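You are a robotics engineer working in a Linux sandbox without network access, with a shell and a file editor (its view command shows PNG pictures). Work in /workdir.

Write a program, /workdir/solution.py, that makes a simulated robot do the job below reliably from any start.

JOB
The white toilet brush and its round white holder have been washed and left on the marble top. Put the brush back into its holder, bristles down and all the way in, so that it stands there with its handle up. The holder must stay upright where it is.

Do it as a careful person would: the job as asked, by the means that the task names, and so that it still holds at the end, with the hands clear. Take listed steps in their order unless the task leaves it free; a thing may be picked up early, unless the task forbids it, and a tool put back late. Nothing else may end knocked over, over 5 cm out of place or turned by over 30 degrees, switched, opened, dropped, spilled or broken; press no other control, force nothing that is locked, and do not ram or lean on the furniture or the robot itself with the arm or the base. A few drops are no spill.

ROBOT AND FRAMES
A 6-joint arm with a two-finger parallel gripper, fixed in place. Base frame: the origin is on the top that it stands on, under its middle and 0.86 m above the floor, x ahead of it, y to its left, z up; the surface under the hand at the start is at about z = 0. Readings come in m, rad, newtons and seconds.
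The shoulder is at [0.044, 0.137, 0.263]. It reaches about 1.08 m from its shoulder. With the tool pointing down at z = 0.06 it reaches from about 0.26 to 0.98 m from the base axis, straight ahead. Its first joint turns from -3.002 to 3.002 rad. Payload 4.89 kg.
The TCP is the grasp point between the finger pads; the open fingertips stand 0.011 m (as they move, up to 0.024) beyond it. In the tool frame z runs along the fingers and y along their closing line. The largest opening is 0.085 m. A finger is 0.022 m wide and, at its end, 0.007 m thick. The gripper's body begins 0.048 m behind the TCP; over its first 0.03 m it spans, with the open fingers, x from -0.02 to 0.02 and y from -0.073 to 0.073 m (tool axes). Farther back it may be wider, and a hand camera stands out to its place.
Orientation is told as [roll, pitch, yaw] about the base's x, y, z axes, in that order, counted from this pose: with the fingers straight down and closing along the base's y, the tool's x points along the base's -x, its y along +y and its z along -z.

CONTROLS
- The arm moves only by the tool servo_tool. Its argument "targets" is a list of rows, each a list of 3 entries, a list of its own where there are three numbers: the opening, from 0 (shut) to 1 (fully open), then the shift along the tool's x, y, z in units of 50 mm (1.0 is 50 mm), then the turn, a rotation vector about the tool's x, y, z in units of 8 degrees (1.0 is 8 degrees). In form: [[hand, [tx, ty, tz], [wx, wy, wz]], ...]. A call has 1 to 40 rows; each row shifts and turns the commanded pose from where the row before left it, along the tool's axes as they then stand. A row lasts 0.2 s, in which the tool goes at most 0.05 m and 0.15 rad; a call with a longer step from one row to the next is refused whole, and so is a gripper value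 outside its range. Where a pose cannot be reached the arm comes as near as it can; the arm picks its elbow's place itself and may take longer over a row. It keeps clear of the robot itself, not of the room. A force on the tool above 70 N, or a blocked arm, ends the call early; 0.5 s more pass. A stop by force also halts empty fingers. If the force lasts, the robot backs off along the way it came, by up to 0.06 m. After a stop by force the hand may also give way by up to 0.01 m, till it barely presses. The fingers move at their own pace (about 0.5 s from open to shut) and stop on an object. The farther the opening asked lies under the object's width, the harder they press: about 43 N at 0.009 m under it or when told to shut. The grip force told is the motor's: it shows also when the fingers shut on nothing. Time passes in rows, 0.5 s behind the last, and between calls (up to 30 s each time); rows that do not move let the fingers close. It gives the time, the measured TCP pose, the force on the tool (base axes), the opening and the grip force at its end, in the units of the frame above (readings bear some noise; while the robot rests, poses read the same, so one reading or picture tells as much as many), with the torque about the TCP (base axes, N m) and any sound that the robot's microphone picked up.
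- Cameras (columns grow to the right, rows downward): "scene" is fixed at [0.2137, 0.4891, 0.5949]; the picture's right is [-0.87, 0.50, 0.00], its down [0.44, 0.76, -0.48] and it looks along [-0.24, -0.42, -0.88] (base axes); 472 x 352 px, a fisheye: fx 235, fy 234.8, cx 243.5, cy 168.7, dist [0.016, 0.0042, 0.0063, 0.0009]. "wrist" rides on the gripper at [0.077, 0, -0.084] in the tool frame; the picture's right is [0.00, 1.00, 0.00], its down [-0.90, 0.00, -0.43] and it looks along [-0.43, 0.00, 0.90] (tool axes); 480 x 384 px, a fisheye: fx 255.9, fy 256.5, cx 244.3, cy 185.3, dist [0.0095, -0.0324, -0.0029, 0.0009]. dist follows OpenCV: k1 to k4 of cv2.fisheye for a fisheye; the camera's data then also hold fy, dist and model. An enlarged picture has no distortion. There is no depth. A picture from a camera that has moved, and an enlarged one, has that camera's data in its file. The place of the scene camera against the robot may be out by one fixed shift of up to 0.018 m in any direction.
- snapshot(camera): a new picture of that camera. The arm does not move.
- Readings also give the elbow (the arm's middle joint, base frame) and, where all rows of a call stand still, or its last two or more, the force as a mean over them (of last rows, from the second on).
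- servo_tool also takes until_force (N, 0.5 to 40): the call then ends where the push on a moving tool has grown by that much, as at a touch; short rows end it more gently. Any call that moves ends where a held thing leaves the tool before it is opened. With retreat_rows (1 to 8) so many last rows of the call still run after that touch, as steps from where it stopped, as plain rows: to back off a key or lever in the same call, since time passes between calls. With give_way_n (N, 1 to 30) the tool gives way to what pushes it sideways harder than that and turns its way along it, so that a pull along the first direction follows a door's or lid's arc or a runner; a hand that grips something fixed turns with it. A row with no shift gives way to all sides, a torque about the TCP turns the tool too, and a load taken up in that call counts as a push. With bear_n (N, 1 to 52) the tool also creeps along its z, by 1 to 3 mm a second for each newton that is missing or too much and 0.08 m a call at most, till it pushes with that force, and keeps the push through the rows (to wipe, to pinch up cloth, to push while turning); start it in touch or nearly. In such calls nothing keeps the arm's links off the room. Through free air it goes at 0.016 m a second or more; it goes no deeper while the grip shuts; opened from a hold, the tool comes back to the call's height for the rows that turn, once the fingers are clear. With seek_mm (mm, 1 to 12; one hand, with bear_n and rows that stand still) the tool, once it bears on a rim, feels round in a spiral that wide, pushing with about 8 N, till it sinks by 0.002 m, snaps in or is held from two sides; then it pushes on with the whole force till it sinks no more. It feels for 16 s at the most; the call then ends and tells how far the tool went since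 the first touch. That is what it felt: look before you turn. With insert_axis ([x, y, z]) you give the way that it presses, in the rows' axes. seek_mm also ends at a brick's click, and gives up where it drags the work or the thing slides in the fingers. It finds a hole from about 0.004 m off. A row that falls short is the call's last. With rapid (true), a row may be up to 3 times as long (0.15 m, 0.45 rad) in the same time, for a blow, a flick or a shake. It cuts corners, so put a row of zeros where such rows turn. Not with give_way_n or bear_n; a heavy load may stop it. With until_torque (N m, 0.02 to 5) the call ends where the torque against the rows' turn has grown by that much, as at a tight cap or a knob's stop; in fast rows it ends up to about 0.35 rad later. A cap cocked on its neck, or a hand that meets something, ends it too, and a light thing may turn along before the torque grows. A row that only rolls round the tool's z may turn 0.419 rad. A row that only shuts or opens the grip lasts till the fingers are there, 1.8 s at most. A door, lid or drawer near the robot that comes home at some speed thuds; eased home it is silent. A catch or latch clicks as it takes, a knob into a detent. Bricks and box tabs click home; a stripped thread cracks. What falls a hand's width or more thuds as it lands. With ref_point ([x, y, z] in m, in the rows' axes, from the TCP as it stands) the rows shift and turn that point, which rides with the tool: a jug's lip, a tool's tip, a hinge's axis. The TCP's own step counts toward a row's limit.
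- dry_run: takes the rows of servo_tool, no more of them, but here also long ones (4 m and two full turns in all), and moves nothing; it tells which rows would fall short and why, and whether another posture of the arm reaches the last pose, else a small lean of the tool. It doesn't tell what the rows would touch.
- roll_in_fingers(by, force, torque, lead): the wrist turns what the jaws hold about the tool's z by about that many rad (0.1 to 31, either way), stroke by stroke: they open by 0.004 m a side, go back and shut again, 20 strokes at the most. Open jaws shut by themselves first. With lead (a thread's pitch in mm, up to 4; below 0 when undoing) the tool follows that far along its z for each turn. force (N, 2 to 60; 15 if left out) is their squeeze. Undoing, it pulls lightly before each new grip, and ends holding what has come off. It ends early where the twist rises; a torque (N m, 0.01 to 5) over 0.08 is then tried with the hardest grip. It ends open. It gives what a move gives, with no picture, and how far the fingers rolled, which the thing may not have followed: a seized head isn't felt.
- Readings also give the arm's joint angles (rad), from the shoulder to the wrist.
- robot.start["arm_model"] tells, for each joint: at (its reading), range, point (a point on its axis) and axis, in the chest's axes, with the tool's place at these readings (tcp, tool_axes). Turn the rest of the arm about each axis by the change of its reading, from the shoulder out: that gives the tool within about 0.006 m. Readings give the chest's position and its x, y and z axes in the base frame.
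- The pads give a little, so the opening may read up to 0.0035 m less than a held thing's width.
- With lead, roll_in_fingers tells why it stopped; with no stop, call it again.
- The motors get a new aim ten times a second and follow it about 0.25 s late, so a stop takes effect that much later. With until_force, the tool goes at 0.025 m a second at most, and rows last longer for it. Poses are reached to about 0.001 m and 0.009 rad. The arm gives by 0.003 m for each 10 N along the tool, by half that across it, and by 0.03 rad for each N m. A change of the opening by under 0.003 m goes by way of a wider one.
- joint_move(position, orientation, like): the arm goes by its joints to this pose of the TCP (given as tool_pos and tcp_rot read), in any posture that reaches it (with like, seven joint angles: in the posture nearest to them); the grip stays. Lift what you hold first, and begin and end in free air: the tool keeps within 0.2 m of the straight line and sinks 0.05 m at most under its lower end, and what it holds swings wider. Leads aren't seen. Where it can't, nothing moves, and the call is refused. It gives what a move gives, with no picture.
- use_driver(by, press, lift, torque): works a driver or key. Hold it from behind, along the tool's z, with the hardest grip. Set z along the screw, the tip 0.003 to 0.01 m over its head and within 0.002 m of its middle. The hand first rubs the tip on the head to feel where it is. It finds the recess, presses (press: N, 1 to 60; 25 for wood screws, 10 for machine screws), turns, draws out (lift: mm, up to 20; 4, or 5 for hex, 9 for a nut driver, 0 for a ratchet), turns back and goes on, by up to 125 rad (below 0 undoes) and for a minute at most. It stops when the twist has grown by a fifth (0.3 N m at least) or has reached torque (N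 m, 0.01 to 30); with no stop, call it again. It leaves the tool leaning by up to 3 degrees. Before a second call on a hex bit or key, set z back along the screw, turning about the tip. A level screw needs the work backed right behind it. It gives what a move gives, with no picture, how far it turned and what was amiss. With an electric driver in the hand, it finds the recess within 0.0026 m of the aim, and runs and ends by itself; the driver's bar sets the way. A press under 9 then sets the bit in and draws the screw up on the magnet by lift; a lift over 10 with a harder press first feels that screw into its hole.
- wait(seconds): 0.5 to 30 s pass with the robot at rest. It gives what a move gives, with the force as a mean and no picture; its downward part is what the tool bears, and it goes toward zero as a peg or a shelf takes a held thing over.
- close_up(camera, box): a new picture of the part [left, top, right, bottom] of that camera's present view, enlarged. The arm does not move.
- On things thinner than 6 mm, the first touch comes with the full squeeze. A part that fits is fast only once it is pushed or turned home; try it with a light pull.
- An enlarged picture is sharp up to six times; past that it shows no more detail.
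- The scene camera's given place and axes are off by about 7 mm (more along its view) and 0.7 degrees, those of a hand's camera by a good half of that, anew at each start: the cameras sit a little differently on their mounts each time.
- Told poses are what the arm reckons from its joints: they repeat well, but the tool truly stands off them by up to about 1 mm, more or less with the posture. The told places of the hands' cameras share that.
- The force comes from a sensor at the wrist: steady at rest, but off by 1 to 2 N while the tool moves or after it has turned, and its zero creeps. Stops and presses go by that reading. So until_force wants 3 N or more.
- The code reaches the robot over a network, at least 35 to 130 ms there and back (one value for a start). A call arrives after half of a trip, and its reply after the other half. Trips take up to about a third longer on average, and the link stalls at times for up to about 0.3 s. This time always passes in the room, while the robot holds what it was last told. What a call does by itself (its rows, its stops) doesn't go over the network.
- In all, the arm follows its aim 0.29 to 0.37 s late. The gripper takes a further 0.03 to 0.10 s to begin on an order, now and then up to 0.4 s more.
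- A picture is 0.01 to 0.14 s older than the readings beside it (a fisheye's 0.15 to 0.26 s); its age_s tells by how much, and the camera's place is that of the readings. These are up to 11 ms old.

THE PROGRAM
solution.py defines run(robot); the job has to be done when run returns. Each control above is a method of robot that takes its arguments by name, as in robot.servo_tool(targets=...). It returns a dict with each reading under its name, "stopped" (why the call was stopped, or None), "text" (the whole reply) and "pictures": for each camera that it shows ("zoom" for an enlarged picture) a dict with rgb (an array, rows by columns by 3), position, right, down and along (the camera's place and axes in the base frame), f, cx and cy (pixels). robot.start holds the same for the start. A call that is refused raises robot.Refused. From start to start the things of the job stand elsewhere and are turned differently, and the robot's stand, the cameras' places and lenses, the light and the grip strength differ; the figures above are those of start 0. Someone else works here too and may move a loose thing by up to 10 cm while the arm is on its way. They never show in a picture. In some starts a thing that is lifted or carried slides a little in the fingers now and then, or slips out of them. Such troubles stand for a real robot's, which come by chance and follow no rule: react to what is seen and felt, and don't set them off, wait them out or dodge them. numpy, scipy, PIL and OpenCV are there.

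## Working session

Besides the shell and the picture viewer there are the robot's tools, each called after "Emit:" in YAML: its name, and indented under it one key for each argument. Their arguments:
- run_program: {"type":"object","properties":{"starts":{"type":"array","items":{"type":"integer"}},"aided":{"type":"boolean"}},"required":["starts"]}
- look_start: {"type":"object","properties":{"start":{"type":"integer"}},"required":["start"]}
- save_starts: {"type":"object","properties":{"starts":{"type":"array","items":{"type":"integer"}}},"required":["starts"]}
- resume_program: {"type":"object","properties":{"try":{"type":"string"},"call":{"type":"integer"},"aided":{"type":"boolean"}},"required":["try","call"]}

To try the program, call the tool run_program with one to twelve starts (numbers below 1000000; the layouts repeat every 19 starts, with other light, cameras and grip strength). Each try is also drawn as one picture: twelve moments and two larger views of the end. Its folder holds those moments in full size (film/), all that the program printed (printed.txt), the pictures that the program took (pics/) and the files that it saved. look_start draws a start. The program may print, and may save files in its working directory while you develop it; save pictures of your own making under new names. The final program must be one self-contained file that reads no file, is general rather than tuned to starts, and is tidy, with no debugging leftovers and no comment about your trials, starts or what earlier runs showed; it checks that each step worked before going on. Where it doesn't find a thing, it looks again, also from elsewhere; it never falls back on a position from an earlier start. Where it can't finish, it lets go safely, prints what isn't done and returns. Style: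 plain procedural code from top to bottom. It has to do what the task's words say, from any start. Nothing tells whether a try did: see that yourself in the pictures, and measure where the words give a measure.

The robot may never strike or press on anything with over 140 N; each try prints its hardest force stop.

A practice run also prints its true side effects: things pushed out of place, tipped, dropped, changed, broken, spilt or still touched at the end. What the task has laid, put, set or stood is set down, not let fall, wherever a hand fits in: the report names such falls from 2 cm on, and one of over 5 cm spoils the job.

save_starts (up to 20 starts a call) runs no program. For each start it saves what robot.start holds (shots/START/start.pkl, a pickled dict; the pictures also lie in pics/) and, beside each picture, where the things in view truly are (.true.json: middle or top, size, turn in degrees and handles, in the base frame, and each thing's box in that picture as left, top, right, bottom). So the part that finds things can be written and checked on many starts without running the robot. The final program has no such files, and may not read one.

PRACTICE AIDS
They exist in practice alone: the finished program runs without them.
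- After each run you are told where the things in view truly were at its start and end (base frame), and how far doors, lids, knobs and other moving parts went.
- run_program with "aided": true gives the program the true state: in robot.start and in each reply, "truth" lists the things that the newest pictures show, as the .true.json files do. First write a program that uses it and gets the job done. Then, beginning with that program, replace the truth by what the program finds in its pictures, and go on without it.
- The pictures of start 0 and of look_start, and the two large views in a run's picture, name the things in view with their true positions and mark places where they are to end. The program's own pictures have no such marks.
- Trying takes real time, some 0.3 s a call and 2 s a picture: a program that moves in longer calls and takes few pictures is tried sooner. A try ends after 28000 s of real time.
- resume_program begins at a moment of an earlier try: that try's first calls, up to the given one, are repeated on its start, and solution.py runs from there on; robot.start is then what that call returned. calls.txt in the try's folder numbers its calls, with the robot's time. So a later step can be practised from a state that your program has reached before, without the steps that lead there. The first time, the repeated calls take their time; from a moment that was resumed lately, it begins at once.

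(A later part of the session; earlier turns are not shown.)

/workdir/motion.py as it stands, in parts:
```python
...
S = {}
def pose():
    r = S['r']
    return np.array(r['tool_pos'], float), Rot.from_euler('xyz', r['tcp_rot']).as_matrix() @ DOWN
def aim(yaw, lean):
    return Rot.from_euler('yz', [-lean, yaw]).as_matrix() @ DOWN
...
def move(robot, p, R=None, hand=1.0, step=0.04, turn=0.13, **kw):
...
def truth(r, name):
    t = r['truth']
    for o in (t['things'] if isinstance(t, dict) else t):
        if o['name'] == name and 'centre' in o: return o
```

Emit:
run_program:
  starts: [10]
  aided: true

```text
start 10: the program crashed; ended at 144 s after 118 calls; force stops 0; side effects: none; picture: runs/007_start10/film.png
truly, at the start (base frame, m): toilet brush middle [0.502, 0.512, 0.19], turned -119.0 degrees; toilet brush top [0.349, 0.4, 0.006], turned 129.0 degrees; toilet brush holder middle [0.349, 0.4, 0.068], turned 129.0 degrees
truly, at the end (base frame, m): toilet brush middle [0.39, 0.141, 0.041], turned -159.0 degrees; toilet brush top [0.349, 0.4, 0.006], turned 129.0 degrees; bathroom spray trigger middle [0.659, 0.04, 0.225], turned to -0.0 degrees (shut 0.0, open 20.0); sponge middle [0.36, 0.112, 0.016]; lid middle [0.495, -0.155, 0.202], turned -135.0 degrees; body butter jar middle [0.594, 0.0, 0.625], turned -135.0 degrees; bud vase middle [0.481, 0.014, 0.075], turned -135.0 degrees; plastic cup middle [0.276, 0.007, 0.05], turned -135.0 degrees; soap dispenser pump middle [0.339, -0.156, 0.158], slid to -0.0 (shut 0.0, open 0.013); lid middle [0.594, 0.0, 0.648], turned -135.0 degrees; glass spray trigger middle [0.756, 0.149, 0.225], turned to -0.0 degrees (shut 0.0, open 20.0); bathroom spray middle [0.643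, 0.007, 0.135], turned -115.0 degrees; toilet brush holder middle [0.349, 0.4, 0.068], turned 129.0 degrees; mouthwash bottle middle [0.495, -0.155, 0.107], turned -135.0 degrees; toothbrush middle [0.626, 0.138, 0.008], turned -132.0 degrees; soap dispenser middle [0.332, -0.163, 0.069], turned -135.0 degrees
truly, parts that move: bathroom spray trigger turns from 0 (shut) to 20 (open) degrees: -0 at the start, -0 to -0 on the way, -0 at the end; soap dispenser pump slides from 0 (shut) to 13 (open) mm: -0 at the start, -0 to -0 on the way, -0 at the end; glass spray trigger turns from 0 (shut) to 20 (open) degrees: -0 at the start, -0 to -0 on the way, -0 at the end
move [0.349 0.4   0.35 ] err [0.0002 0.0004 0.0032] None 41.5 [-0.6, 0.2, 9.8] 0.0234
move [0.349 0.4   0.353] err [ 0.0001  0.0001 -0.0045] None 45.2 [0.1, -0.5, 0.3] 0.0851
move [0.349 0.403 0.354] err [-0.0001 -0.0009  0.0043] None 79.1 [-0.9, -2.5, 20.0] 0.0234
move [0.349 0.402 0.358] err [-0.0001 -0.0002 -0.0079] None 83.3 [0.3, 0.0, 0.5] 0.0847
move [0.349 0.406 0.356] err [ 0.0004 -0.0001  0.0034] None 114.6 [0.7, -1.2, 9.8] 0.0234
move [0.349 0.406 0.359] err [-0.0003  0.     -0.0048] None 118.4 [0.3, 0.1, 0.0] 0.0847
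move [0.349 0.409 0.375] err [-0.0003 -0.0008  0.1051] stopped in row 2: the force on the tool changed by as much as was aske 131.4 [0.0, -0.4, 0.9] 0.0234
Traceback (most recent call last):
  File "solution.py", line 51, in run
    t = h * [1, 1, 0] + [0, off, 0]
        ~~^~~~~~~~~~~
TypeError: can't multiply sequence by non-int of type 'NoneType'
```

```bash
cd /workdir; sed 's/array//g' runs/007_start10/out.txt
```

```text
offset 0.0 [0.3498, 0.3995, 0.3746] None (([0.35 , 0.399, 0.22 ]), 0, ([0.349, 0.4  , 0.068]))
0.366 [0.3483, 0.4005, 0.3658] [ 0.4 -0.1 -0.4] [0.08, 0.02, 0.05] (([0.349, 0.401, 0.211]), 1, ([0.349, 0.4  , 0.068]))
0.364 [0.349, 0.3996, 0.3645] [0.1 0.2 0. ] [0.05, -0.01, 0.05] (([0.348, 0.401, 0.21 ]), 1, ([0.349, 0.4  , 0.068]))
0.362 [0.3493, 0.3996, 0.362] [0.6 0.3 0.2] [0.04, 0.07, 0.01] (([0.349, 0.399, 0.207]), 0, ([0.349, 0.4  , 0.068]))
0.36 [0.3485, 0.4002, 0.3595] [ 0.   0.4 -0.2] [0.01, -0.01, 0.03] (([0.349, 0.401, 0.205]), 0, ([0.349, 0.4  , 0.068]))
0.358 [0.3491, 0.3999, 0.3582] [0.7 0.3 0.1] [0.08, 0.05, 0.02] (([0.349, 0.4  , 0.203]), 0, ([0.349, 0.4  , 0.068]))
0.356 [0.3491, 0.3999, 0.3566] [ 0.6 -0.1  0.2] [0.13, 0.07, 0.03] (([0.349, 0.4  , 0.202]), 0, ([0.349, 0.4  , 0.068]))
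0.354 [0.3486, 0.4004, 0.3538] [ 0.5 -0.5 -0.2] [-0.05, 0.14, 0.0] (([0.349, 0.401, 0.199]), 0, ([0.349, 0.4  , 0.068]))
0.352 [0.3492, 0.4, 0.3534] [-0.1 -0.1  4.2] [-0.06, -0.04, 0.05] (([0.349, 0.4  , 0.199]), 0, ([0.349, 0.4  , 0.068]))
0.35 [0.3492, 0.4006, 0.3529] [ 0.   0.9 10.9] [-0.25, 0.08, 0.02] (([0.349, 0.4  , 0.198]), 0, ([0.349, 0.4  , 0.068]))
end [0.349 0.401 0.198] 0 [0.349 0.4   0.068]
offset 0.003 [0.3496, 0.403, 0.3755] None (([0.35 , 0.402, 0.221]), 0, ([0.349, 0.4  , 0.068]))
0.366 [0.3483, 0.403, 0.3661] [-0.3 -0.5  0.5] [0.08, -0.05, 0.04] (([0.35 , 0.402, 0.212]), 0, ([0.349, 0.4  , 0.068]))
0.364 [0.3499, 0.4029, 0.3636] [0.  0.3 0.3] [-0.02, 0.0, 0.0] (([0.351, 0.403, 0.209]), 0, ([0.349, 0.4  , 0.068]))
0.362 [0.3486, 0.4028, 0.3621] [ 0.1 -1.   0.4] [0.14, 0.01, 0.08] (([0.35 , 0.403, 0.208]), 0, ([0.349, 0.4  , 0.068]))
0.36 [0.3488, 0.403, 0.3604] [ 0.  -0.6  0.6] [0.08, 0.02, 0.04] (([0.349, 0.401, 0.206]), 0, ([0.349, 0.4  , 0.068]))
0.358 [0.3498, 0.4037, 0.3588] [ 0.1 -0.7  3.3] [0.03, -0.06, 0.0] (([0.35 , 0.402, 0.204]), 0, ([0.349, 0.4  , 0.068]))
0.356 [0.3483, 0.403, 0.3585] [ 0.3 -1.2  9.8] [-0.07, 0.15, 0.05] (([0.349, 0.402, 0.204]), 0, ([0.349, 0.4  , 0.068]))
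0.354 [0.3489, 0.4021, 0.3583] [-1.2 -2.5 21.7] [-0.07, 0.14, 0.05] (([0.349, 0.402, 0.204]), 0, ([0.349, 0.401, 0.068]))
end [0.349 0.4   0.198] 0 [0.349 0.4   0.068]
offset 0.006 [0.3483, 0.4071, 0.3748] None (([0.348, 0.406, 0.22 ]), 0, ([0.349, 0.4  , 0.068]))
0.366 [0.3491, 0.4061, 0.3657] [ 0.1 -0.2 -0.2] [-0.06, 0.07, -0.03] (([0.349, 0.405, 0.211]), 0, ([0.349, 0.4  , 0.068]))
0.364 [0.3492, 0.4058, 0.3644] [-0.1 -0.3 -0.1] [-0.07, 0.03, -0.02] (([0.349, 0.405, 0.209]), 0, ([0.349, 0.4  , 0.068]))
0.362 [0.3494, 0.4059, 0.362] [-0.1 -0.4  0.4] [-0.02, 0.06, -0.03] (([0.349, 0.405, 0.207]), 0, ([0.349, 0.4  , 0.068]))
0.36 [0.3482, 0.4062, 0.3598] [ 0.2 -0.2 -0.1] [-0.06, 0.07, -0.04] (([0.348, 0.405, 0.205]), 0, ([0.349, 0.4  , 0.068]))
0.358 [0.3493, 0.4058, 0.3594] [-0.4 -1.1  3.3] [0.01, 0.23, 0.0] (([0.35 , 0.405, 0.204]), 0, ([0.349, 0.4  , 0.068]))
0.356 [0.3494, 0.4059, 0.3594] [ 0.3 -1.6 11.3] [-0.14, 0.19, -0.06] (([0.35 , 0.405, 0.204]), 0, ([0.349, 0.401, 0.068]))
end [0.349 0.401 0.204] 3 [0.349 0.4   0.068]
offset 0.009 [0.3487, 0.4082, 0.4801] stopped in row 2: the force on the tool changed by as much as was asked; the commanded pose now lies on the row's line, as far along as the tool got (([0.348, 0.41 , 0.325]), 1, ([0.349, 0.4  , 0.068]))
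end [0.39  0.141 0.041] 95 None
```

```bash
cd /workdir; cat > vis0.py <<'E'
import cv2
import numpy as np
from scipy import ndimage
UP = np.array([0.0, 0.0, 1.0])

def make_view(pic, tool):
    v = dict(pic)
    v['axes'] = np.array([pic['right'], pic['down'], pic['along']], float).T
    v['tool'] = tool
    v['grey'] = pic['rgb'].astype(np.float32).mean(2)
    return v

def project(v, pts):
    c = (pts - v['position']) @ v['axes']
    x, y, z = c[..., 0], c[..., 1], c[..., 2]
    if v.get('model') == 'fisheye':
        r = np.hypot(x, y) + 1e-9
        t = np.arctan2(r, z)
        k = v['dist']
        s = t * (1 + t**2 * (k[0] + t**2 * (k[1] + t**2 * (k[2] + t**2 * k[3])))) / r
        ok = t < 0.98
    else:
        s = 1 / np.maximum(z, 1e-3)
        ok = z > 0.01
    uv = np.stack([v['cx'] + v['f'] * s * x, v['cy'] + v.get('fy', v['f']) * s * y], -1)
    h, w = v['grey'].shape
    return uv, ok & (uv[..., 0] > 2) & (uv[..., 0] < w - 3) & (uv[..., 1] > 2) & (uv[..., 1] < h - 3)

def behind_hand(v, pts):
    p, R = v['tool']
    eye = (v['position'] - p) @ R
    ray = (pts - p) @ R - eye
    hidden = np.zeros(pts.shape[:-1], bool)
    for x in (0.014, -0.014):
        k = (x - eye[0]) / np.minimum(ray[..., 0], -1e-6)
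        y, z = np.abs(eye[1] + k * ray[..., 1]), eye[2] + k * ray[..., 2]
        hidden |= (k < 1) & ((z < -0.04) | ((z < 0.018) & (y > 0.038)))
    return hidden

def sample(img, uv):
    return ndimage.map_coordinates(img, [uv[..., 1], uv[..., 0]], order=1, mode='nearest')

def find_edge(views):
    turn = np.radians(np.arange(0, 360, 2.0))[:, None, None, None]
    gap = np.arange(0.0, 0.45, 0.01)[None, :, None, None]
    run = np.arange(-1.0, 1.0, 0.025)[None, None, :, None]
    inward = np.cos(turn) * [1, 0, 0] + np.sin(turn) * [0, 1, 0]
    pts = -gap * inward + run * np.cross(UP, inward)
    votes = 0
    for v in views:
        sides = []
        for d in (0.015, -0.015, -0.06):
            q = pts + d * inward
            uv, ok = project(v, q)
            sides.append(np.where(ok & ~behind_hand(v, q), sample(v['grey'], uv), np.nan))
        votes = np.maximum(votes, sides[0] > 1.6 * np.fmax(sides[1], sides[2]) + 20)
    total = ndimage.uniform_filter(votes.sum(2).astype(float), 3, mode=('wrap', 'nearest'))
    i, j = np.unravel_index(total.argmax(), total.shape)
    return np.degrees(turn.flat[i]), gap.flat[j], votes[i, j].sum() * 0.025, (votes[i, j] * run.ravel()).sum()
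E
cat > t1.py <<'E'
from vis0 import *
import pickle,time,glob
from motion import *
for s in range(19):
    d=pickle.load(open(f'shots/{s}/start.pkl','rb')); S['r']=d
    t=time.time(); print(s,d['tool_pos'],np.round(find_edge([make_view(d['pictures']['wrist'],pose())]),2),round(time.time()-t,2))
E
python t1.py
```

```text
0 [0.5272, 0.1892, 0.3434] [3.12e+02 1.60e-01 2.80e-01 7.43e+00] 0.75
1 [0.2028, 0.4904, 0.3462] [ 1.86e+02  2.20e-01  1.20e-01 -1.07e+00] 0.66
2 [0.0225, 0.4909, 0.2805] [ 0.    0.12  0.75 14.63] 0.55
3 [0.2537, 0.4503, 0.2903] [ 1.86e+02  2.10e-01  1.80e-01 -1.20e+00] 0.59
4 [0.2037, 0.5978, 0.3204] [188.     0.24   0.25  -2.35] 0.59
5 [-0.1333, 0.4141, 0.3508] [ 0.    0.13  1.08 13.98] 0.57
6 [-0.1695, 0.5713, 0.3163] [ 0.    0.13  0.82 13.83] 0.48
7 [0.4559, 0.4173, 0.2805] [3.140e+02 1.300e-01 4.500e-01 1.328e+01] 0.39
8 [0.3007, 0.2446, 0.357] [92.    0.21  0.2  -2.07] 0.48
9 [0.497, 0.2167, 0.3173] [2.680e+02 1.900e-01 5.800e-01 1.323e+01] 0.55
10 [0.1337, 0.5945, 0.3636] [3.14e+02 1.90e-01 8.20e-01 1.65e+01] 0.55
11 [0.0808, 0.4859, 0.3295] [3.58e+02 1.20e-01 2.50e-01 2.38e+00] 0.57
12 [0.1128, 0.5546, 0.3874] [2.   0.11 0.15 1.43] 0.56
13 [0.3303, 0.55, 0.2902] [3.140e+02 1.400e-01 5.200e-01 1.243e+01] 0.56
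14 [0.2665, 0.4193, 0.3847] [3.140e+02 1.800e-01 5.800e-01 1.265e+01] 0.56
15 [0.2292, 0.4432, 0.3308] [190.     0.24   0.22  -1.77] 0.55
16 [-0.3035, 0.3612, 0.2956] [0.   0.14 0.3  4.35] 0.54
17 [0.474, 0.0159, 0.3415] [ 1.58e+02  2.70e-01  1.50e-01 -1.77e+00] 0.51
18 [0.1802, 0.4437, 0.2897] [3.160e+02 1.200e-01 6.500e-01 1.073e+01] 0.46
```

```bash
cd /workdir; cat motion.py vis0.py > solution.py; cat >> solution.py <<'E'
LOG = []
T = {}
B, H = 'toilet brush', 'toilet brush holder'
def note(r, tag):
    for n in (B, H):
        o = truth(r, n)
        if o:
            if n in T and np.linalg.norm(np.array(o['centre']) - T[n]['centre']) > 0.008 and (n != B or S['r']['grip_width'] > 0.05): print('MOVED', n, tag, S['r']['clock'], T[n]['centre'], o['centre'])
            T[n] = o
def snap(robot, tag, zoom=None):
    r = robot.snapshot(camera='wrist'); note(r, tag)
    e = dict(tag=tag, pic=r['pictures']['wrist'], truth=dict(T), pose=pose(), grip=S['r']['grip_width'])
    if zoom:
        c = np.array(T[zoom]['centre'])
        ring = np.array([[np.cos(a), np.sin(a), 0] for a in np.arange(12) * 0.5236])
        pts = c + 0.067 * UP + 0.07 * ring if zoom == H else np.vstack([c - 0.19 * UP + 0.05 * ring, c - 0.06 * UP + 0.06 * ring, c + 0.195 * UP + 0.02 * ring])
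        uv, ok = project(make_view(e['pic'], pose()), pts)
        box = np.r_[np.maximum(uv.min(0), 0), np.minimum(uv.max(0), [480, 384])].astype(int).tolist()
        try: e['zoom'] = robot.close_up(camera='wrist', box=box)['pictures']['zoom']
        except robot.Refused as x: print('refused', box, x)
    LOG.append(e)
    pickle.dump(LOG, open('log.pkl', 'wb'))
    if tag in ('lift', 'down'): print(tag, (np.array(T[B]['centre']) - pose()[0]).round(3), T[B]['tilt'], S['r']['grip_width'])
def spot(n):
    c = np.array(T[n]['centre']) * [1, 1, 0]
    az = np.arctan2(c[1], c[0] - 0.06)
    return c, az, flat(az)
def flat(a): return np.array([np.cos(a), np.sin(a), 0])
def run(robot):
    S['r'] = robot.start
    Z = UP
    for n in (B, H): T[n] = truth(robot.start, n)
    p, R = pose()
    move(robot, [p[0], p[1], 0.46]); snap(robot, 'rise')
    move(robot, [p[0] - 0.11, p[1], 0.48], aim(0, -0.45)); snap(robot, 'back')
    ang, gap, ln, sg = find_edge([make_view(e['pic'], e['pose']) for e in LOG]); print('edge', ang, gap, ln)
    n = flat(np.radians(ang)); a = np.cross(Z, n) * np.sign(sg)
    p = (0.17 - gap) * n + 0.53 * a + 0.5 * Z
    az = np.arctan2(a[1], a[0])
    move(robot, p, aim(az - 1.0, -0.15)); snap(robot, 'survey')
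    h, az, u = spot(H); move(robot, h + 0.1 * u + 0.45 * Z, aim(az, 0)); snap(robot, 'c1', H)
    h, az, u = spot(H); move(robot, h + 0.15 * u + 0.45 * Z, aim(az - 2.9, 0.25)); snap(robot, 'c3', H)
    h, az, u = spot(H); move(robot, h + 0.12 * u - 0.06 * flat(az - 1.57) + 0.52 * Z, aim(az - 1.57, 0.4)); snap(robot, 'c2', H)
    for k in range(3):
        b, az, u = spot(B); move(robot, b - 0.12 * flat(az - 1.0) + 0.44 * Z, aim(az - 1.0, 0.4)); snap(robot, 'b0', B)
        b, az, u = spot(B); move(robot, b - 0.12 * u + 0.44 * Z, aim(az, 0.4)); snap(robot, 'b1', B)
        if T[B]['tilt'] > 20: return
        b, az, u = spot(B); R = aim(az, 0.4); g = b + 0.345 * Z
        move(robot, g - 0.08 * R[:, 2], R); snap(robot, 'pre', B)
        b, az, u = spot(B); g = b + 0.345 * Z
        move(robot, g - 0.08 * R[:, 2], R)
        move(robot, g, R); snap(robot, 'at', B)
        S['r'] = robot.servo_tool(targets=[[0, [0, 0, 0], [0, 0, 0]]]); snap(robot, 'grip')
        r = move(robot, g + 0.175 * Z, R, hand=0, step=0.012); snap(robot, 'lift', B)
        if r['grip_width'] > 0.01: break
    h, az, u = spot(H); R = aim(az - 2.0, 0.4)
    r = move(robot, h + 0.52 * Z + 0.12 * u, R, hand=0, step=0.03); snap(robot, 'near', H)
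    h, az, u = spot(H)
    r = move(robot, h + 0.51 * Z, R, hand=0, step=0.03); snap(robot, 'hover', B)
    if r['grip_width'] < 0.01: return
    h, az, u = spot(H)
    r = move(robot, h + 0.50 * Z, R, hand=0)
    r = move(robot, h + 0.39 * Z, R, hand=0, until_force=4); snap(robot, 'half', B)
    r = move(robot, h + 0.335 * Z, R, hand=0, until_force=4); snap(robot, 'down', B)
    if pose()[0][2] > 0.4: return
    S['r'] = robot.servo_tool(targets=[[1, [0, 0, 0], [0, 0, 0]]])
    move(robot, pose()[0] - 0.08 * R[:, 2], R, hand=1); snap(robot, 'off', B)
    move(robot, h - 0.12 * flat(az - 2.9) + 0.44 * Z, aim(az - 2.9, 0.4)); snap(robot, 'end', B)
E
cp solution.py collect2.py
```

```text
(no output)
```

Emit:
run_program:
  starts: [11,12,13,14,15,16,17,18,1,6,21,28]
  aided: true

```text
start 11: the program ran to its end; ended at 51 s after 53 calls; force stops 0; side effects: none; picture: runs/008_start11/film.png
truly, at the start (base frame, m): toilet brush middle [0.027, 0.731, 0.19], turned 23.0 degrees; toilet brush top [0.053, 0.441, 0.006], turned 180.0 degrees; toilet brush holder middle [0.053, 0.441, 0.068], turned 180.0 degrees; sponge middle [0.22, 0.28, 0.016]; bathroom spray trigger middle [0.487, 0.444, 0.225], turned to -0.0 degrees (shut 0.0, open 20.0); glass spray trigger middle [0.479, 0.59, 0.225], turned to -0.0 degrees (shut 0.0, open 20.0); squeegee middle [0.27, 0.7, 0.012], turned -90.0 degrees
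truly, at the end (base frame, m): toilet brush middle [0.053, 0.441, 0.198], turned -95.0 degrees; toilet brush holder middle [0.053, 0.441, 0.068], turned 180.0 degrees
truly, parts that move: bathroom spray trigger turns from 0 (shut) to 20 (open) degrees: -0 at the start, -0 to -0 on the way, -0 at the end; glass spray trigger turns from 0 (shut) to 20 (open) degrees: -0 at the start, -0 to -0 on the way, -0 at the end
edge 0.0 0.12 0.8250000000000001
lift [-0.001  0.    -0.154] 0 0.0239
move [0.053 0.441 0.335] err [0.     0.0003 0.0233] stopped in row 2: the force on the tool changed by as much as was aske 45.6 [0.2, -0.3, 0.4] 0.0239
down [ 0.     0.002 -0.154] 0 0.0239

start 12: the program ran to its end; ended at 36 s after 39 calls; force stops 0; side effects: none; picture: runs/008_start12/film.png
truly, at the start (base frame, m): toilet brush middle [0.05, 0.839, 0.19], turned -160.0 degrees; toilet brush top [0.135, 0.458, 0.006], turned 15.0 degrees; toilet brush holder middle [0.135, 0.458, 0.068], turned 15.0 degrees; body butter jar middle [0.47, 0.42, 0.625], turned -90.0 degrees; sponge middle [0.22, 0.33, 0.016]
truly, at the end (base frame, m): toilet brush middle [0.083, 0.755, 0.19], turned 173.0 degrees; toilet brush top [0.135, 0.458, 0.006], turned 15.0 degrees; body butter jar middle [0.47, 0.42, 0.625], turned -90.0 degrees; lid middle [0.47, 0.42, 0.648], turned -90.0 degrees; body lotion pump bottle middle [0.49, 0.55, 0.689], turned -90.0 degrees; soap box middle [0.48, 0.7, 0.617], turned -85.0 degrees
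truly, parts that move: glass spray trigger turns from 0 (shut) to 20 (open) degrees: -0 at the start, -0 to -0 on the way, -0 at the end; bathroom spray trigger turns from 0 (shut) to 20 (open) degrees: -0 at the start, -0 to -0 on the way, -0 at the end
edge 0.0 0.12 0.875
lift [-0.001  0.    -0.179] 0 0.024
move [0.154 0.576 0.52 ] err [-0.0447  0.1143  0.0012] stopped in row 12: the held thing left the tool; the commanded pose is 33.5 [0.6, -0.3, -0.1] 0.0
refused [330, 0, 480, -15] -15 is not a number from 0 to 384

start 13: the program ran to its end; ended at 51 s after 53 calls; force stops 0; side effects: none; picture: runs/008_start13/film.png
truly, at the start (base frame, m): toilet brush middle [0.544, 0.48, 0.19], turned -175.0 degrees; toilet brush top [0.284, 0.339, 0.006], turned -100.0 degrees; toilet brush holder middle [0.284, 0.339, 0.068], turned -100.0 degrees
truly, at the end (base frame, m): toilet brush middle [0.285, 0.34, 0.198], turned 82.0 degrees; toilet brush top [0.284, 0.339, 0.006], turned -100.0 degrees; toilet brush holder middle [0.284, 0.339, 0.068], turned -100.0 degrees
edge 314.0 0.14 1.0250000000000001
lift [ 0.     0.001 -0.156] 1 0.024
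move [0.284 0.339 0.335] err [ 0.0006 -0.0002  0.0189] stopped in row 2: the force on the tool changed by as much as was aske 45.4 [0.6, -0.1, -0.1] 0.024
down [ 0.     0.001 -0.156] 0 0.024

start 14: the program ran to its end; ended at 49 s after 53 calls; force stops 0; side effects: none; picture: runs/008_start14/film.png
truly, at the start (base frame, m): toilet brush middle [0.566, 0.558, 0.19], turned 81.0 degrees; toilet brush top [0.33, 0.373, 0.006], turned 44.0 degrees; toilet brush holder middle [0.33, 0.373, 0.068], turned 44.0 degrees
truly, at the end (base frame, m): toilet brush middle [0.33, 0.373, 0.198], turned -29.0 degrees; toilet brush holder middle [0.33, 0.373, 0.068], turned 44.0 degrees
edge 314.0 0.18 1.0250000000000001
lift [ 0.001  0.001 -0.156] 0 0.0241
move [0.33  0.373 0.335] err [-0.0006 -0.0007  0.0261] stopped in row 2: the force on the tool changed by as much as was aske 44.1 [-0.5, 1.1, 0.7] 0.0234
down [-0.    -0.001 -0.157] 0 0.0234

start 15: the program ran to its end; ended at 37 s after 39 calls; force stops 0; side effects: toilet brush brush on the floor; picture: runs/008_start15/film.png
truly, at the start (base frame, m): toilet brush middle [0.036, 0.799, 0.19], turned -147.0 degrees; bathroom spray trigger middle [0.487, 0.494, 0.225], turned to -0.0 degrees (shut 0.0, open 20.0); sponge middle [0.22, 0.33, 0.016]; bud vase middle [0.38, 0.35, 0.075], turned -90.0 degrees; bathroom spray middle [0.5, 0.46, 0.135], turned -70.0 degrees; toilet brush holder middle [-0.006, 0.461, 0.068], turned 46.0 degrees; plastic cup middle [0.24, 0.2, 0.05], turned -90.0 degrees; body butter jar middle [0.47, 0.42, 0.625], turned -90.0 degrees; toothbrush middle [0.395, 0.54, 0.008], turned -87.0 degrees; glass spray middle [0.5,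 0.61, 0.135], turned -55.0 degrees; soap dispenser pump middle [0.4, 0.13, 0.158], slid to -0.0 (shut 0.0, open 0.013); lid middle [0.47, 0.42, 0.648], turned -90.0 degrees; mouthwash bottle middle [0.51, 0.24, 0.107], turned -90.0 degrees; body lotion pump bottle middle [0.49, 0.55, 0.689], turned -90.0 degrees; squeegee middle [0.27, 0.75, 0.012], turned -90.0 degrees
truly, at the end (base frame, m): toilet brush middle [-0.876, 0.532, -0.823], turned 21.0 degrees; toilet brush top [-0.006, 0.461, 0.006], turned 46.0 degrees
truly, parts that move: bathroom spray trigger turns from 0 (shut) to 20 (open) degrees: -0 at the start, -0 to -0 on the way, -0 at the end; soap dispenser pump slides from 0 (shut) to 13 (open) mm: -0 at the start, -0 to -0 on the way, -0 at the end
edge 0.0 0.12 0.875
lift [ 0.    -0.001 -0.154] 0 0.0237
move [-0.023  0.58   0.52 ] err [0.0346 0.1282 0.001 ] stopped in row 8: the held thing left the tool; the commanded pose is  34.3 [-1.8, 2.9, 0.2] 0.0
refused [105, 0, 184, -27] -27 is not a number from 0 to 384
move [-0.006  0.461  0.51 ] err [ 0.0048  0.001  -0.0001] None 37.2 [0.4, -0.3, 0.1] 0.0
refused [199, 0, 221, -118] -118 is not a number from 0 to 384

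start 16: the program ran to its end; ended at 52 s after 53 calls; force stops 0; side effects: none; picture: runs/008_start16/film.png
truly, at the start (base frame, m): toilet brush middle [0.022, 0.628, 0.19], turned -21.0 degrees; toilet brush holder middle [-0.009, 0.347, 0.068], turned -12.0 degrees
truly, at the end (base frame, m): toilet brush middle [-0.009, 0.347, 0.198], turned -129.0 degrees; toilet brush holder middle [-0.009, 0.347, 0.068], turned -12.0 degrees
edge 2.0 0.13 0.875
lift [ 0.    -0.001 -0.155] 0 0.0235
move [-0.009  0.347  0.335] err [0.0001 0.0001 0.0303] stopped in row 2: the force on the tool changed by as much as was aske 46.7 [0.9, 0.3, 0.3] 0.0235
down [-0.001  0.001 -0.161] 0 0.0235

start 17: the program ran to its end; ended at 36 s after 39 calls; force stops 0; side effects: toilet brush brush on the floor; picture: runs/008_start17/film.png
truly, at the start (base frame, m): toilet brush middle [0.491, 0.416, 0.19], turned 120.0 degrees; bathroom spray trigger middle [0.659, -0.03, 0.225], turned to -0.0 degrees (shut 0.0, open 20.0); lid middle [0.495, -0.226, 0.202], turned -135.0 degrees; bathroom spray middle [0.643, -0.064, 0.135], turned -115.0 degrees; glass spray trigger middle [0.756, 0.079, 0.225], turned to -0.0 degrees (shut 0.0, open 20.0); bud vase middle [0.481, -0.056, 0.075], turned -135.0 degrees; body butter jar middle [0.594, -0.071, 0.625], turned -135.0 degrees; soap dispenser pump middle [0.339, -0.226, 0.158], slid to -0.0 (shut 0.0, open 0.013); lid middle [0.594, -0.071, 0.648], turned -135.0 degrees; sponge middle [0.354, 0.042, 0.016]; mouthwash bottle middle [0.495, -0.226, 0.107], turned -135.0 degrees; plastic cup middle [0.276, -0.064, 0.05], turned -135.0 degrees; glass spray middle [0.75, 0.043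, 0.135], turned -100.0 degrees; toothbrush middle [0.626, 0.067, 0.008], turned -132.0 degrees; toilet brush holder middle [0.292, 0.182, 0.068], turned -26.0 degrees; body lotion pump bottle middle [0.7, 0.007, 0.689], turned -135.0 degrees
truly, at the end (base frame, m): toilet brush middle [0.235, 0.663, -0.823], turned -138.0 degrees; toilet brush top [0.292, 0.182, 0.006], turned -26.0 degrees; body butter jar middle [0.594, -0.071, 0.625], turned -135.0 degrees; lid middle [0.594, -0.071, 0.648], turned -135.0 degrees
truly, parts that move: bathroom spray trigger turns from 0 (shut) to 20 (open) degrees: -0 at the start, -0 to -0 on the way, -0 at the end; glass spray trigger turns from 0 (shut) to 20 (open) degrees: -0 at the start, -0 to -0 on the way, -0 at the end; soap dispenser pump slides from 0 (shut) to 13 (open) mm: -0 at the start, -0 to -0 on the way, -0 at the end; body lotion pump bottle pump slides from 0 (shut) to 13 (open) mm: -0 at the start, -0 to -0 on the way, -0 at the end
edge 314.0 0.13 0.7250000000000001
lift [-0.001 -0.003 -0.155] 1 0.0239
move [0.386 0.256 0.52 ] err [ 0.0434  0.0661 -0.0005] stopped in row 12: the held thing left the tool; the commanded pose is 33.6 [1.8, 0.1, -0.4] 0.0
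refused [247, 0, 271, -76] -76 is not a number from 0 to 384

start 18: the program ran to its end; ended at 53 s after 53 calls; force stops 0; side effects: none; picture: runs/008_start18/film.png
truly, at the start (base frame, m): toilet brush middle [0.64, 0.614, 0.19], turned -64.0 degrees; toilet brush holder middle [0.301, 0.374, 0.068], turned -160.0 degrees
truly, at the end (base frame, m): toilet brush middle [0.301, 0.374, 0.198], turned -168.0 degrees; toilet brush holder middle [0.301, 0.374, 0.068], turned -160.0 degrees
edge 314.0 0.13 0.9500000000000001
lift [ 0.    -0.002 -0.155] 1 0.0239
move [0.301 0.374 0.335] err [0.0005 0.0006 0.0238] stopped in row 2: the force on the tool changed by as much as was aske 47.0 [-0.4, -0.7, 0.8] 0.0239
down [-0.001  0.001 -0.155] 1 0.0239

start 1: the program ran to its end; ended at 37 s after 39 calls; force stops 0; side effects: toilet brush brush on the floor; picture: runs/008_start1/film.png
truly, at the start (base frame, m): toilet brush middle [0.053, 0.59, 0.19], turned -176.0 degrees; toilet brush top [0.022, 0.433, 0.006], turned 167.0 degrees; bathroom spray trigger middle [0.488, 0.444, 0.225], turned to -0.0 degrees (shut 0.0, open 20.0); glass spray trigger middle [0.479, 0.59, 0.225], turned to -0.0 degrees (shut 0.0, open 20.0); toilet brush holder middle [0.022, 0.433, 0.068], turned 167.0 degrees; toothbrush middle [0.395, 0.49, 0.008], turned -87.0 degrees; sponge middle [0.22, 0.28, 0.016]; glass spray middle [0.5, 0.56, 0.135], turned -55.0 degrees; bathroom spray middle [0.5, 0.41, 0.135], turned -70.0 degrees; bud vase middle [0.38, 0.3, 0.075], turned -90.0 degrees; squeegee middle [0.27, 0.7, 0.012], turned -90.0 degrees
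truly, at the end (base frame, m): toilet brush top [0.022, 0.433, 0.006], turned 167.0 degrees
truly, parts that move: bathroom spray trigger turns from 0 (shut) to 20 (open) degrees: -0 at the start, -0 to -0 on the way, -0 at the end; glass spray trigger turns from 0 (shut) to 20 (open) degrees: -0 at the start, -0 to -0 on the way, -0 at the end
edge 0.0 0.12 0.8250000000000001
move [0.054 0.47  0.44 ] err [-0.008   0.004  -0.0004] None 21.7 [1.1, 3.9, 2.3] 0.0853
lift [ 0.    -0.    -0.155] 0 0.0235
move [0.012 0.553 0.52 ] err [0.0081 0.0074 0.0004] stopped in row 14: the held thing left the tool; the commanded pose is 34.8 [1.8, 1.0, -0.6] 0.0

start 6: the program ran to its end; ended at 52 s after 53 calls; force stops 0; side effects: none; picture: runs/008_start6/film.png
truly, at the start (base frame, m): toilet brush middle [0.046, 0.771, 0.19], turned -108.0 degrees; toilet brush holder middle [0.055, 0.37, 0.068], turned 74.0 degrees
truly, at the end (base frame, m): toilet brush middle [0.054, 0.374, 0.201], turned 137.0 degrees; toilet brush holder middle [0.055, 0.37, 0.068], turned 74.0 degrees
edge 0.0 0.13 1.075
lift [-0.002  0.002 -0.154] 0 0.0239
move [0.055 0.37  0.335] err [ 0.     -0.0002  0.0233] stopped in row 2: the force on the tool changed by as much as was aske 47.1 [-0.1, 0.3, 0.2] 0.0239
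down [ 0.001 -0.001 -0.154] 0 0.0239

start 21: the program crashed; ended at 7 s after 6 calls; force stops 0; side effects: none; picture: runs/008_start21/film.png
truly, at the start (base frame, m): toilet brush middle [0.028, 0.73, 0.19], turned -125.0 degrees
truly, at the end (base frame, m): toilet brush middle [0.028, 0.73, 0.19], turned -125.0 degrees
edge 2.0 0.12 0.9
Traceback (most recent call last):
  File "solution.py", line 132, in run
    h, az, u = spot(H); move(robot, h + 0.1 * u + 0.45 * Z, aim(az, 0)); snap(robot, 'c1', H)
               ~~~~^^^
  File "solution.py", line 116, in spot
    c = np.array(T[n]['centre']) * [1, 1, 0]
                 ~~~~^^^^^^^^^^
TypeError: 'NoneType' object is not subscriptable

start 28: the program ran to its end; ended at 51 s after 53 calls; force stops 0; side effects: none; picture: runs/008_start28/film.png
truly, at the start (base frame, m): toilet brush middle [0.754, 0.022, 0.19], turned 105.0 degrees; toilet brush top [0.385, 0.026, 0.006], turned 67.0 degrees; toilet brush holder middle [0.385, 0.026, 0.068], turned 67.0 degrees
truly, at the end (base frame, m): toilet brush middle [0.385, 0.026, 0.198], turned -10.0 degrees; toilet brush holder middle [0.385, 0.026, 0.068], turned 66.0 degrees
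edge 270.0 0.17 1.0250000000000001
lift [-0.    -0.001 -0.154] 0 0.0241
move [0.385 0.026 0.335] err [-0.0002 -0.0005  0.0231] stopped in row 2: the force on the tool changed by as much as was aske 45.8 [0.8, 0.6, 0.5] 0.0241
down [-0.001 -0.    -0.154] 0 0.0241
```

```bash
cd /workdir; cat motion.py > solution.py; cat >> solution.py <<'E'
def run(robot):
    S['r'] = robot.start
    B = 'toilet brush'
    Z = np.array([0, 0, 1.0])
    b = np.array(truth(robot.start, B)['centre'])
    p, R = pose()
    move(robot, [p[0], p[1], 0.47])
    az = np.arctan2(b[1], b[0] - 0.06)
    R = aim(az, 0.0)
    for hgt, v in ((0.03, 0), (0.08, 0), (0.15, 0), (0.15, 0), (0.15, 0.1), (0.15, -0.1), (0.15, 0.2), (0.15, -0.2), (0.15, 0.3), (0.15, -0.3), (0.15, 0.5)):
        g = b + 0.155 * Z
        move(robot, g + 0.1 * Z, R); move(robot, g, R); move(robot, g, R, hand=0)
        r = move(robot, g + hgt * Z, R, hand=0, step=0.02)
        S['r'] = robot.servo_tool(targets=[[0, [v, 0, 0], [0, 0, 0]]] * 3 + [[1, [v, 0, 0], [0, 0, 0]]] * 2)
        robot.wait(seconds=2)
        o = truth(robot.snapshot(camera='wrist'), B)
        print(hgt, v * 0.25, b, o and (o['centre'], o['tilt']))
        if not o or o['tilt'] > 10: return
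        b = np.array(o['centre'])
E
```

```text
(no output)
```

Emit:
run_program:
  starts: [10,13]
  aided: true

```text
start 10: the program ran to its end; ended at 58 s after 36 calls; force stops 0; side effects: none; picture: runs/009_start10/film.png
truly, at the start (base frame, m): toilet brush middle [0.502, 0.512, 0.19], turned -119.0 degrees; toilet brush top [0.349, 0.4, 0.006], turned 129.0 degrees; toilet brush holder middle [0.349, 0.4, 0.068], turned 129.0 degrees
truly, at the end (base frame, m): toilet brush middle [0.936, 0.651, 0.04], turned 14.0 degrees; toilet brush top [0.349, 0.4, 0.006], turned 129.0 degrees
0.03 0.0 [0.502 0.512 0.19 ] ([0.499, 0.512, 0.19], 0)
0.08 0.0 [0.499 0.512 0.19 ] ([0.499, 0.512, 0.19], 0)
0.15 0.0 [0.499 0.512 0.19 ] ([0.499, 0.514, 0.19], 0)
0.15 0.0 [0.499 0.514 0.19 ] ([0.499, 0.512, 0.19], 0)
0.15 0.025 [0.499 0.512 0.19 ] ([0.936, 0.651, 0.04], 98)

start 13: the program ran to its end; ended at 44 s after 29 calls; force stops 0; side effects: none; picture: runs/009_start13/film.png
truly, at the start (base frame, m): toilet brush middle [0.544, 0.48, 0.19], turned -175.0 degrees; toilet brush top [0.284, 0.339, 0.006], turned -100.0 degrees; toilet brush holder middle [0.284, 0.339, 0.068], turned -100.0 degrees
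truly, at the end (base frame, m): toilet brush middle [0.768, 0.684, 0.037], turned 122.0 degrees; toilet brush top [0.284, 0.339, 0.006], turned -100.0 degrees
0.03 0.0 [0.544 0.48  0.19 ] ([0.544, 0.478, 0.19], 0)
0.08 0.0 [0.544 0.478 0.19 ] ([0.543, 0.479, 0.19], 0)
0.15 0.0 [0.543 0.479 0.19 ] ([0.543, 0.477, 0.19], 0)
0.15 0.0 [0.543 0.477 0.19 ] ([0.768, 0.684, 0.037], 98)
```

```bash
cd /workdir; cat > tail_grip.py <<'E'
def flat(a): return np.array([np.cos(a), np.sin(a), 0])
def run(robot):
    S['r'] = robot.start
    B, H = 'toilet brush', 'toilet brush holder'
    Z = np.array([0, 0, 1.0])
    b = np.array(truth(robot.start, B)['centre']) * [1, 1, 0]; h = np.array(truth(robot.start, H)['centre']) * [1, 1, 0]
    def tr():
        o = truth(robot.snapshot(camera='wrist'), B) or truth(robot.snapshot(camera='scene'), B)
        return o and (np.array(o['centre']), o['tilt'])
    p, R = pose()
    move(robot, [p[0], p[1], 0.47])
    for k in range(2):
        az = np.arctan2(b[1], b[0] - 0.06)
        R = aim(az + PSI, LEAN)
        g = b + GZ * Z
        pre = g - 0.1 * R[:, 2]
        if k == 0: move(robot, [pre[0], pre[1], 0.47], aim(az + PSI, min(LEAN, 0.3)))
        move(robot, [pre[0], pre[1], 0.47], R); move(robot, pre, R); move(robot, g, R); move(robot, g, R, hand=0)
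        u = (b - h) / np.linalg.norm(b - h)
        R2 = aim(np.arctan2(h[1], h[0] - 0.06) + PSI2, LEAN)
        for name, t, Q, st in (('low', g + 0.015 * Z, R, 0.01), ('carry', h + 0.125 * u + (GZ + 0.015) * Z, R2, 0.015), ('up', h + 0.125 * u + (GZ + 0.165) * Z, R2, 0.02), ('over', h + (GZ + 0.165) * Z, R2, 0.02), ('in', h + (GZ + 0.0) * Z, R2, 0.02)):
            r = move(robot, t, Q, hand=0, step=st, **(dict(until_force=4) if name == 'in' else {}))
            o = tr()
            print(name, r['grip_width'], o and ((o[0] - pose()[0]).round(3), o[1]))
            if r['grip_width'] < 0.008: break
        lost = r['grip_width'] < 0.008
        robot.wait(seconds=1)
        if not lost: move(robot, pose()[0], hand=1)
        move(robot, pose()[0] - 0.1 * pose()[1][:, 2], hand=1)
        o = tr(); print('end', o)
        if not lost or not o or o[1] > 5: return
        b = o[0] * [1, 1, 0]
E
(cat motion.py; echo "LEAN,PSI,PSI2,GZ=0.0,0,0,0.345"; cat tail_grip.py) > solution.py
```

```text
(no output)
```

Emit:
run_program:
  starts: [1,7,17]
  aided: true

```text
start 1: the program ran to its end; ended at 28 s after 20 calls; force stops 0; side effects: none; picture: runs/010_start1/film.png
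truly, at the start (base frame, m): toilet brush middle [0.053, 0.59, 0.19], turned -176.0 degrees; toilet brush top [0.022, 0.433, 0.006], turned 167.0 degrees; bathroom spray trigger middle [0.488, 0.444, 0.225], turned to -0.0 degrees (shut 0.0, open 20.0); glass spray trigger middle [0.479, 0.59, 0.225], turned to -0.0 degrees (shut 0.0, open 20.0); toilet brush holder middle [0.022, 0.433, 0.068], turned 167.0 degrees; toothbrush middle [0.395, 0.49, 0.008], turned -87.0 degrees; sponge middle [0.22, 0.28, 0.016]; glass spray middle [0.5, 0.56, 0.135], turned -55.0 degrees; bathroom spray middle [0.5, 0.41, 0.135], turned -70.0 degrees; bud vase middle [0.38, 0.3, 0.075], turned -90.0 degrees; squeegee middle [0.27, 0.7, 0.012], turned -90.0 degrees
truly, at the end (base frame, m): toilet brush middle [0.018, 0.431, 0.201], turned -170.0 degrees; toilet brush top [0.022, 0.433, 0.006], turned 167.0 degrees; toilet brush holder middle [0.022, 0.433, 0.068], turned 167.0 degrees
truly, parts that move: bathroom spray trigger turns from 0 (shut) to 20 (open) degrees: -0 at the start, -0 to -0 on the way, -0 at the end; glass spray trigger turns from 0 (shut) to 20 (open) degrees: -0 at the start, -0 to -0 on the way, -0 at the end
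low 0.0235 (array([ 0.   , -0.001, -0.167]), 0)
carry 0.0235 (array([-0.   , -0.002, -0.167]), 0)
up 0.0235 (array([-0.001,  0.   , -0.167]), 0)
over 0.0235 (array([-0.   ,  0.   , -0.168]), 0)
move [0.022 0.433 0.345] err [0.0007 0.0006 0.0267] stopped in row 9: the force on the tool changed by as much as was aske 24.0 [-0.4, -0.1, 1.0] 0.0235
in 0.0235 (array([ 0.   , -0.001, -0.168]), 0)
end (array([0.018, 0.431, 0.201]), 4)

start 7: the program ran to its end; ended at 27 s after 20 calls; force stops 0; side effects: none; picture: runs/010_start7/film.png
truly, at the start (base frame, m): toilet brush middle [0.523, 0.453, 0.19], turned 153.0 degrees; toilet brush top [0.361, 0.388, 0.006], turned -25.0 degrees; toilet brush holder middle [0.361, 0.388, 0.068], turned -25.0 degrees; squeegee middle [0.721, 0.339, 0.012], turned -135.0 degrees; sponge middle [0.389, 0.078, 0.016]
truly, at the end (base frame, m): toilet brush middle [0.361, 0.388, 0.198], turned 161.0 degrees; toilet brush holder middle [0.361, 0.388, 0.068], turned -25.0 degrees
low 0.0239 (array([-0.   ,  0.   , -0.155]), 1)
carry 0.0239 (array([ 0.   , -0.   , -0.155]), 0)
up 0.0239 (array([-0.   , -0.   , -0.155]), 0)
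over 0.0239 (array([-0.   , -0.   , -0.155]), 0)
move [0.361 0.388 0.345] err [0.     0.0003 0.0085] stopped in row 9: the force on the tool changed by as much as was aske 22.7 [-0.7, 0.2, 0.5] 0.0239
in 0.0239 (array([ 0.   , -0.   , -0.155]), 0)
end (array([0.361, 0.388, 0.198]), 0)

start 17: the program ran to its end; ended at 29 s after 20 calls; force stops 0; side effects: none; picture: runs/010_start17/film.png
truly, at the start (base frame, m): toilet brush middle [0.491, 0.416, 0.19], turned 120.0 degrees; bathroom spray trigger middle [0.659, -0.03, 0.225], turned to -0.0 degrees (shut 0.0, open 20.0); lid middle [0.495, -0.226, 0.202], turned -135.0 degrees; bathroom spray middle [0.643, -0.064, 0.135], turned -115.0 degrees; glass spray trigger middle [0.756, 0.079, 0.225], turned to -0.0 degrees (shut 0.0, open 20.0); bud vase middle [0.481, -0.056, 0.075], turned -135.0 degrees; body butter jar middle [0.594, -0.071, 0.625], turned -135.0 degrees; soap dispenser pump middle [0.339, -0.226, 0.158], slid to -0.0 (shut 0.0, open 0.013); lid middle [0.594, -0.071, 0.648], turned -135.0 degrees; sponge middle [0.354, 0.042, 0.016]; mouthwash bottle middle [0.495, -0.226, 0.107], turned -135.0 degrees; plastic cup middle [0.276, -0.064, 0.05], turned -135.0 degrees; glass spray middle [0.75, 0.043, 0.135], turned -100.0 degrees; toothbrush middle [0.626, 0.067, 0.008], turned -132.0 degrees; toilet brush holder middle [0.292, 0.182, 0.068], turned -26.0 degrees; body lotion pump bottle middle [0.7, 0.007, 0.689], turned -135.0 degrees
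truly, at the end (base frame, m): toilet brush middle [0.292, 0.182, 0.198], turned 121.0 degrees; toilet brush holder middle [0.292, 0.182, 0.068], turned -26.0 degrees; body butter jar middle [0.594, -0.071, 0.625], turned -135.0 degrees; lid middle [0.594, -0.071, 0.648], turned -135.0 degrees
truly, parts that move: bathroom spray trigger turns from 0 (shut) to 20 (open) degrees: -0 at the start, -0 to -0 on the way, -0 at the end; glass spray trigger turns from 0 (shut) to 20 (open) degrees: -0 at the start, -0 to -0 on the way, -0 at the end; soap dispenser pump slides from 0 (shut) to 13 (open) mm: -0 at the start, -0 to -0 on the way, -0 at the end; body lotion pump bottle pump slides from 0 (shut) to 13 (open) mm: -0 at the start, -0 to -0 on the way, -0 at the end
move [0.474 0.016 0.47 ] err [-0.0029  0.0011 -0.0102] None 1.5 [-5.7, 1.0, -25.4] 0.0853
move [0.491 0.416 0.47 ] err [ 0.0033 -0.0011  0.0068] None 4.2 [-2.4, -1.3, 0.1] 0.0853
low 0.0239 (array([-0.002,  0.   , -0.155]), 1)
carry 0.0239 (array([ 0.   , -0.   , -0.155]), 0)
up 0.0239 (array([-0.   ,  0.001, -0.155]), 1)
over 0.0235 (array([ 0.001, -0.001, -0.158]), 0)
move [0.292 0.182 0.345] err [-0.0002  0.0003  0.0175] stopped in row 9: the force on the tool changed by as much as was aske 24.7 [0.3, -0.7, 0.5] 0.0235
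in 0.0235 (array([-0.001,  0.002, -0.158]), 1)
end (array([0.292, 0.182, 0.198]), 0)
```

```bash
cd /workdir; (cat motion.py; echo "LEAN,PSI,PSI2,GZ=1.57,-0.6,-0.8,0.25"; cat tail_grip.py) > solution.py
```

```text
(no output)
```

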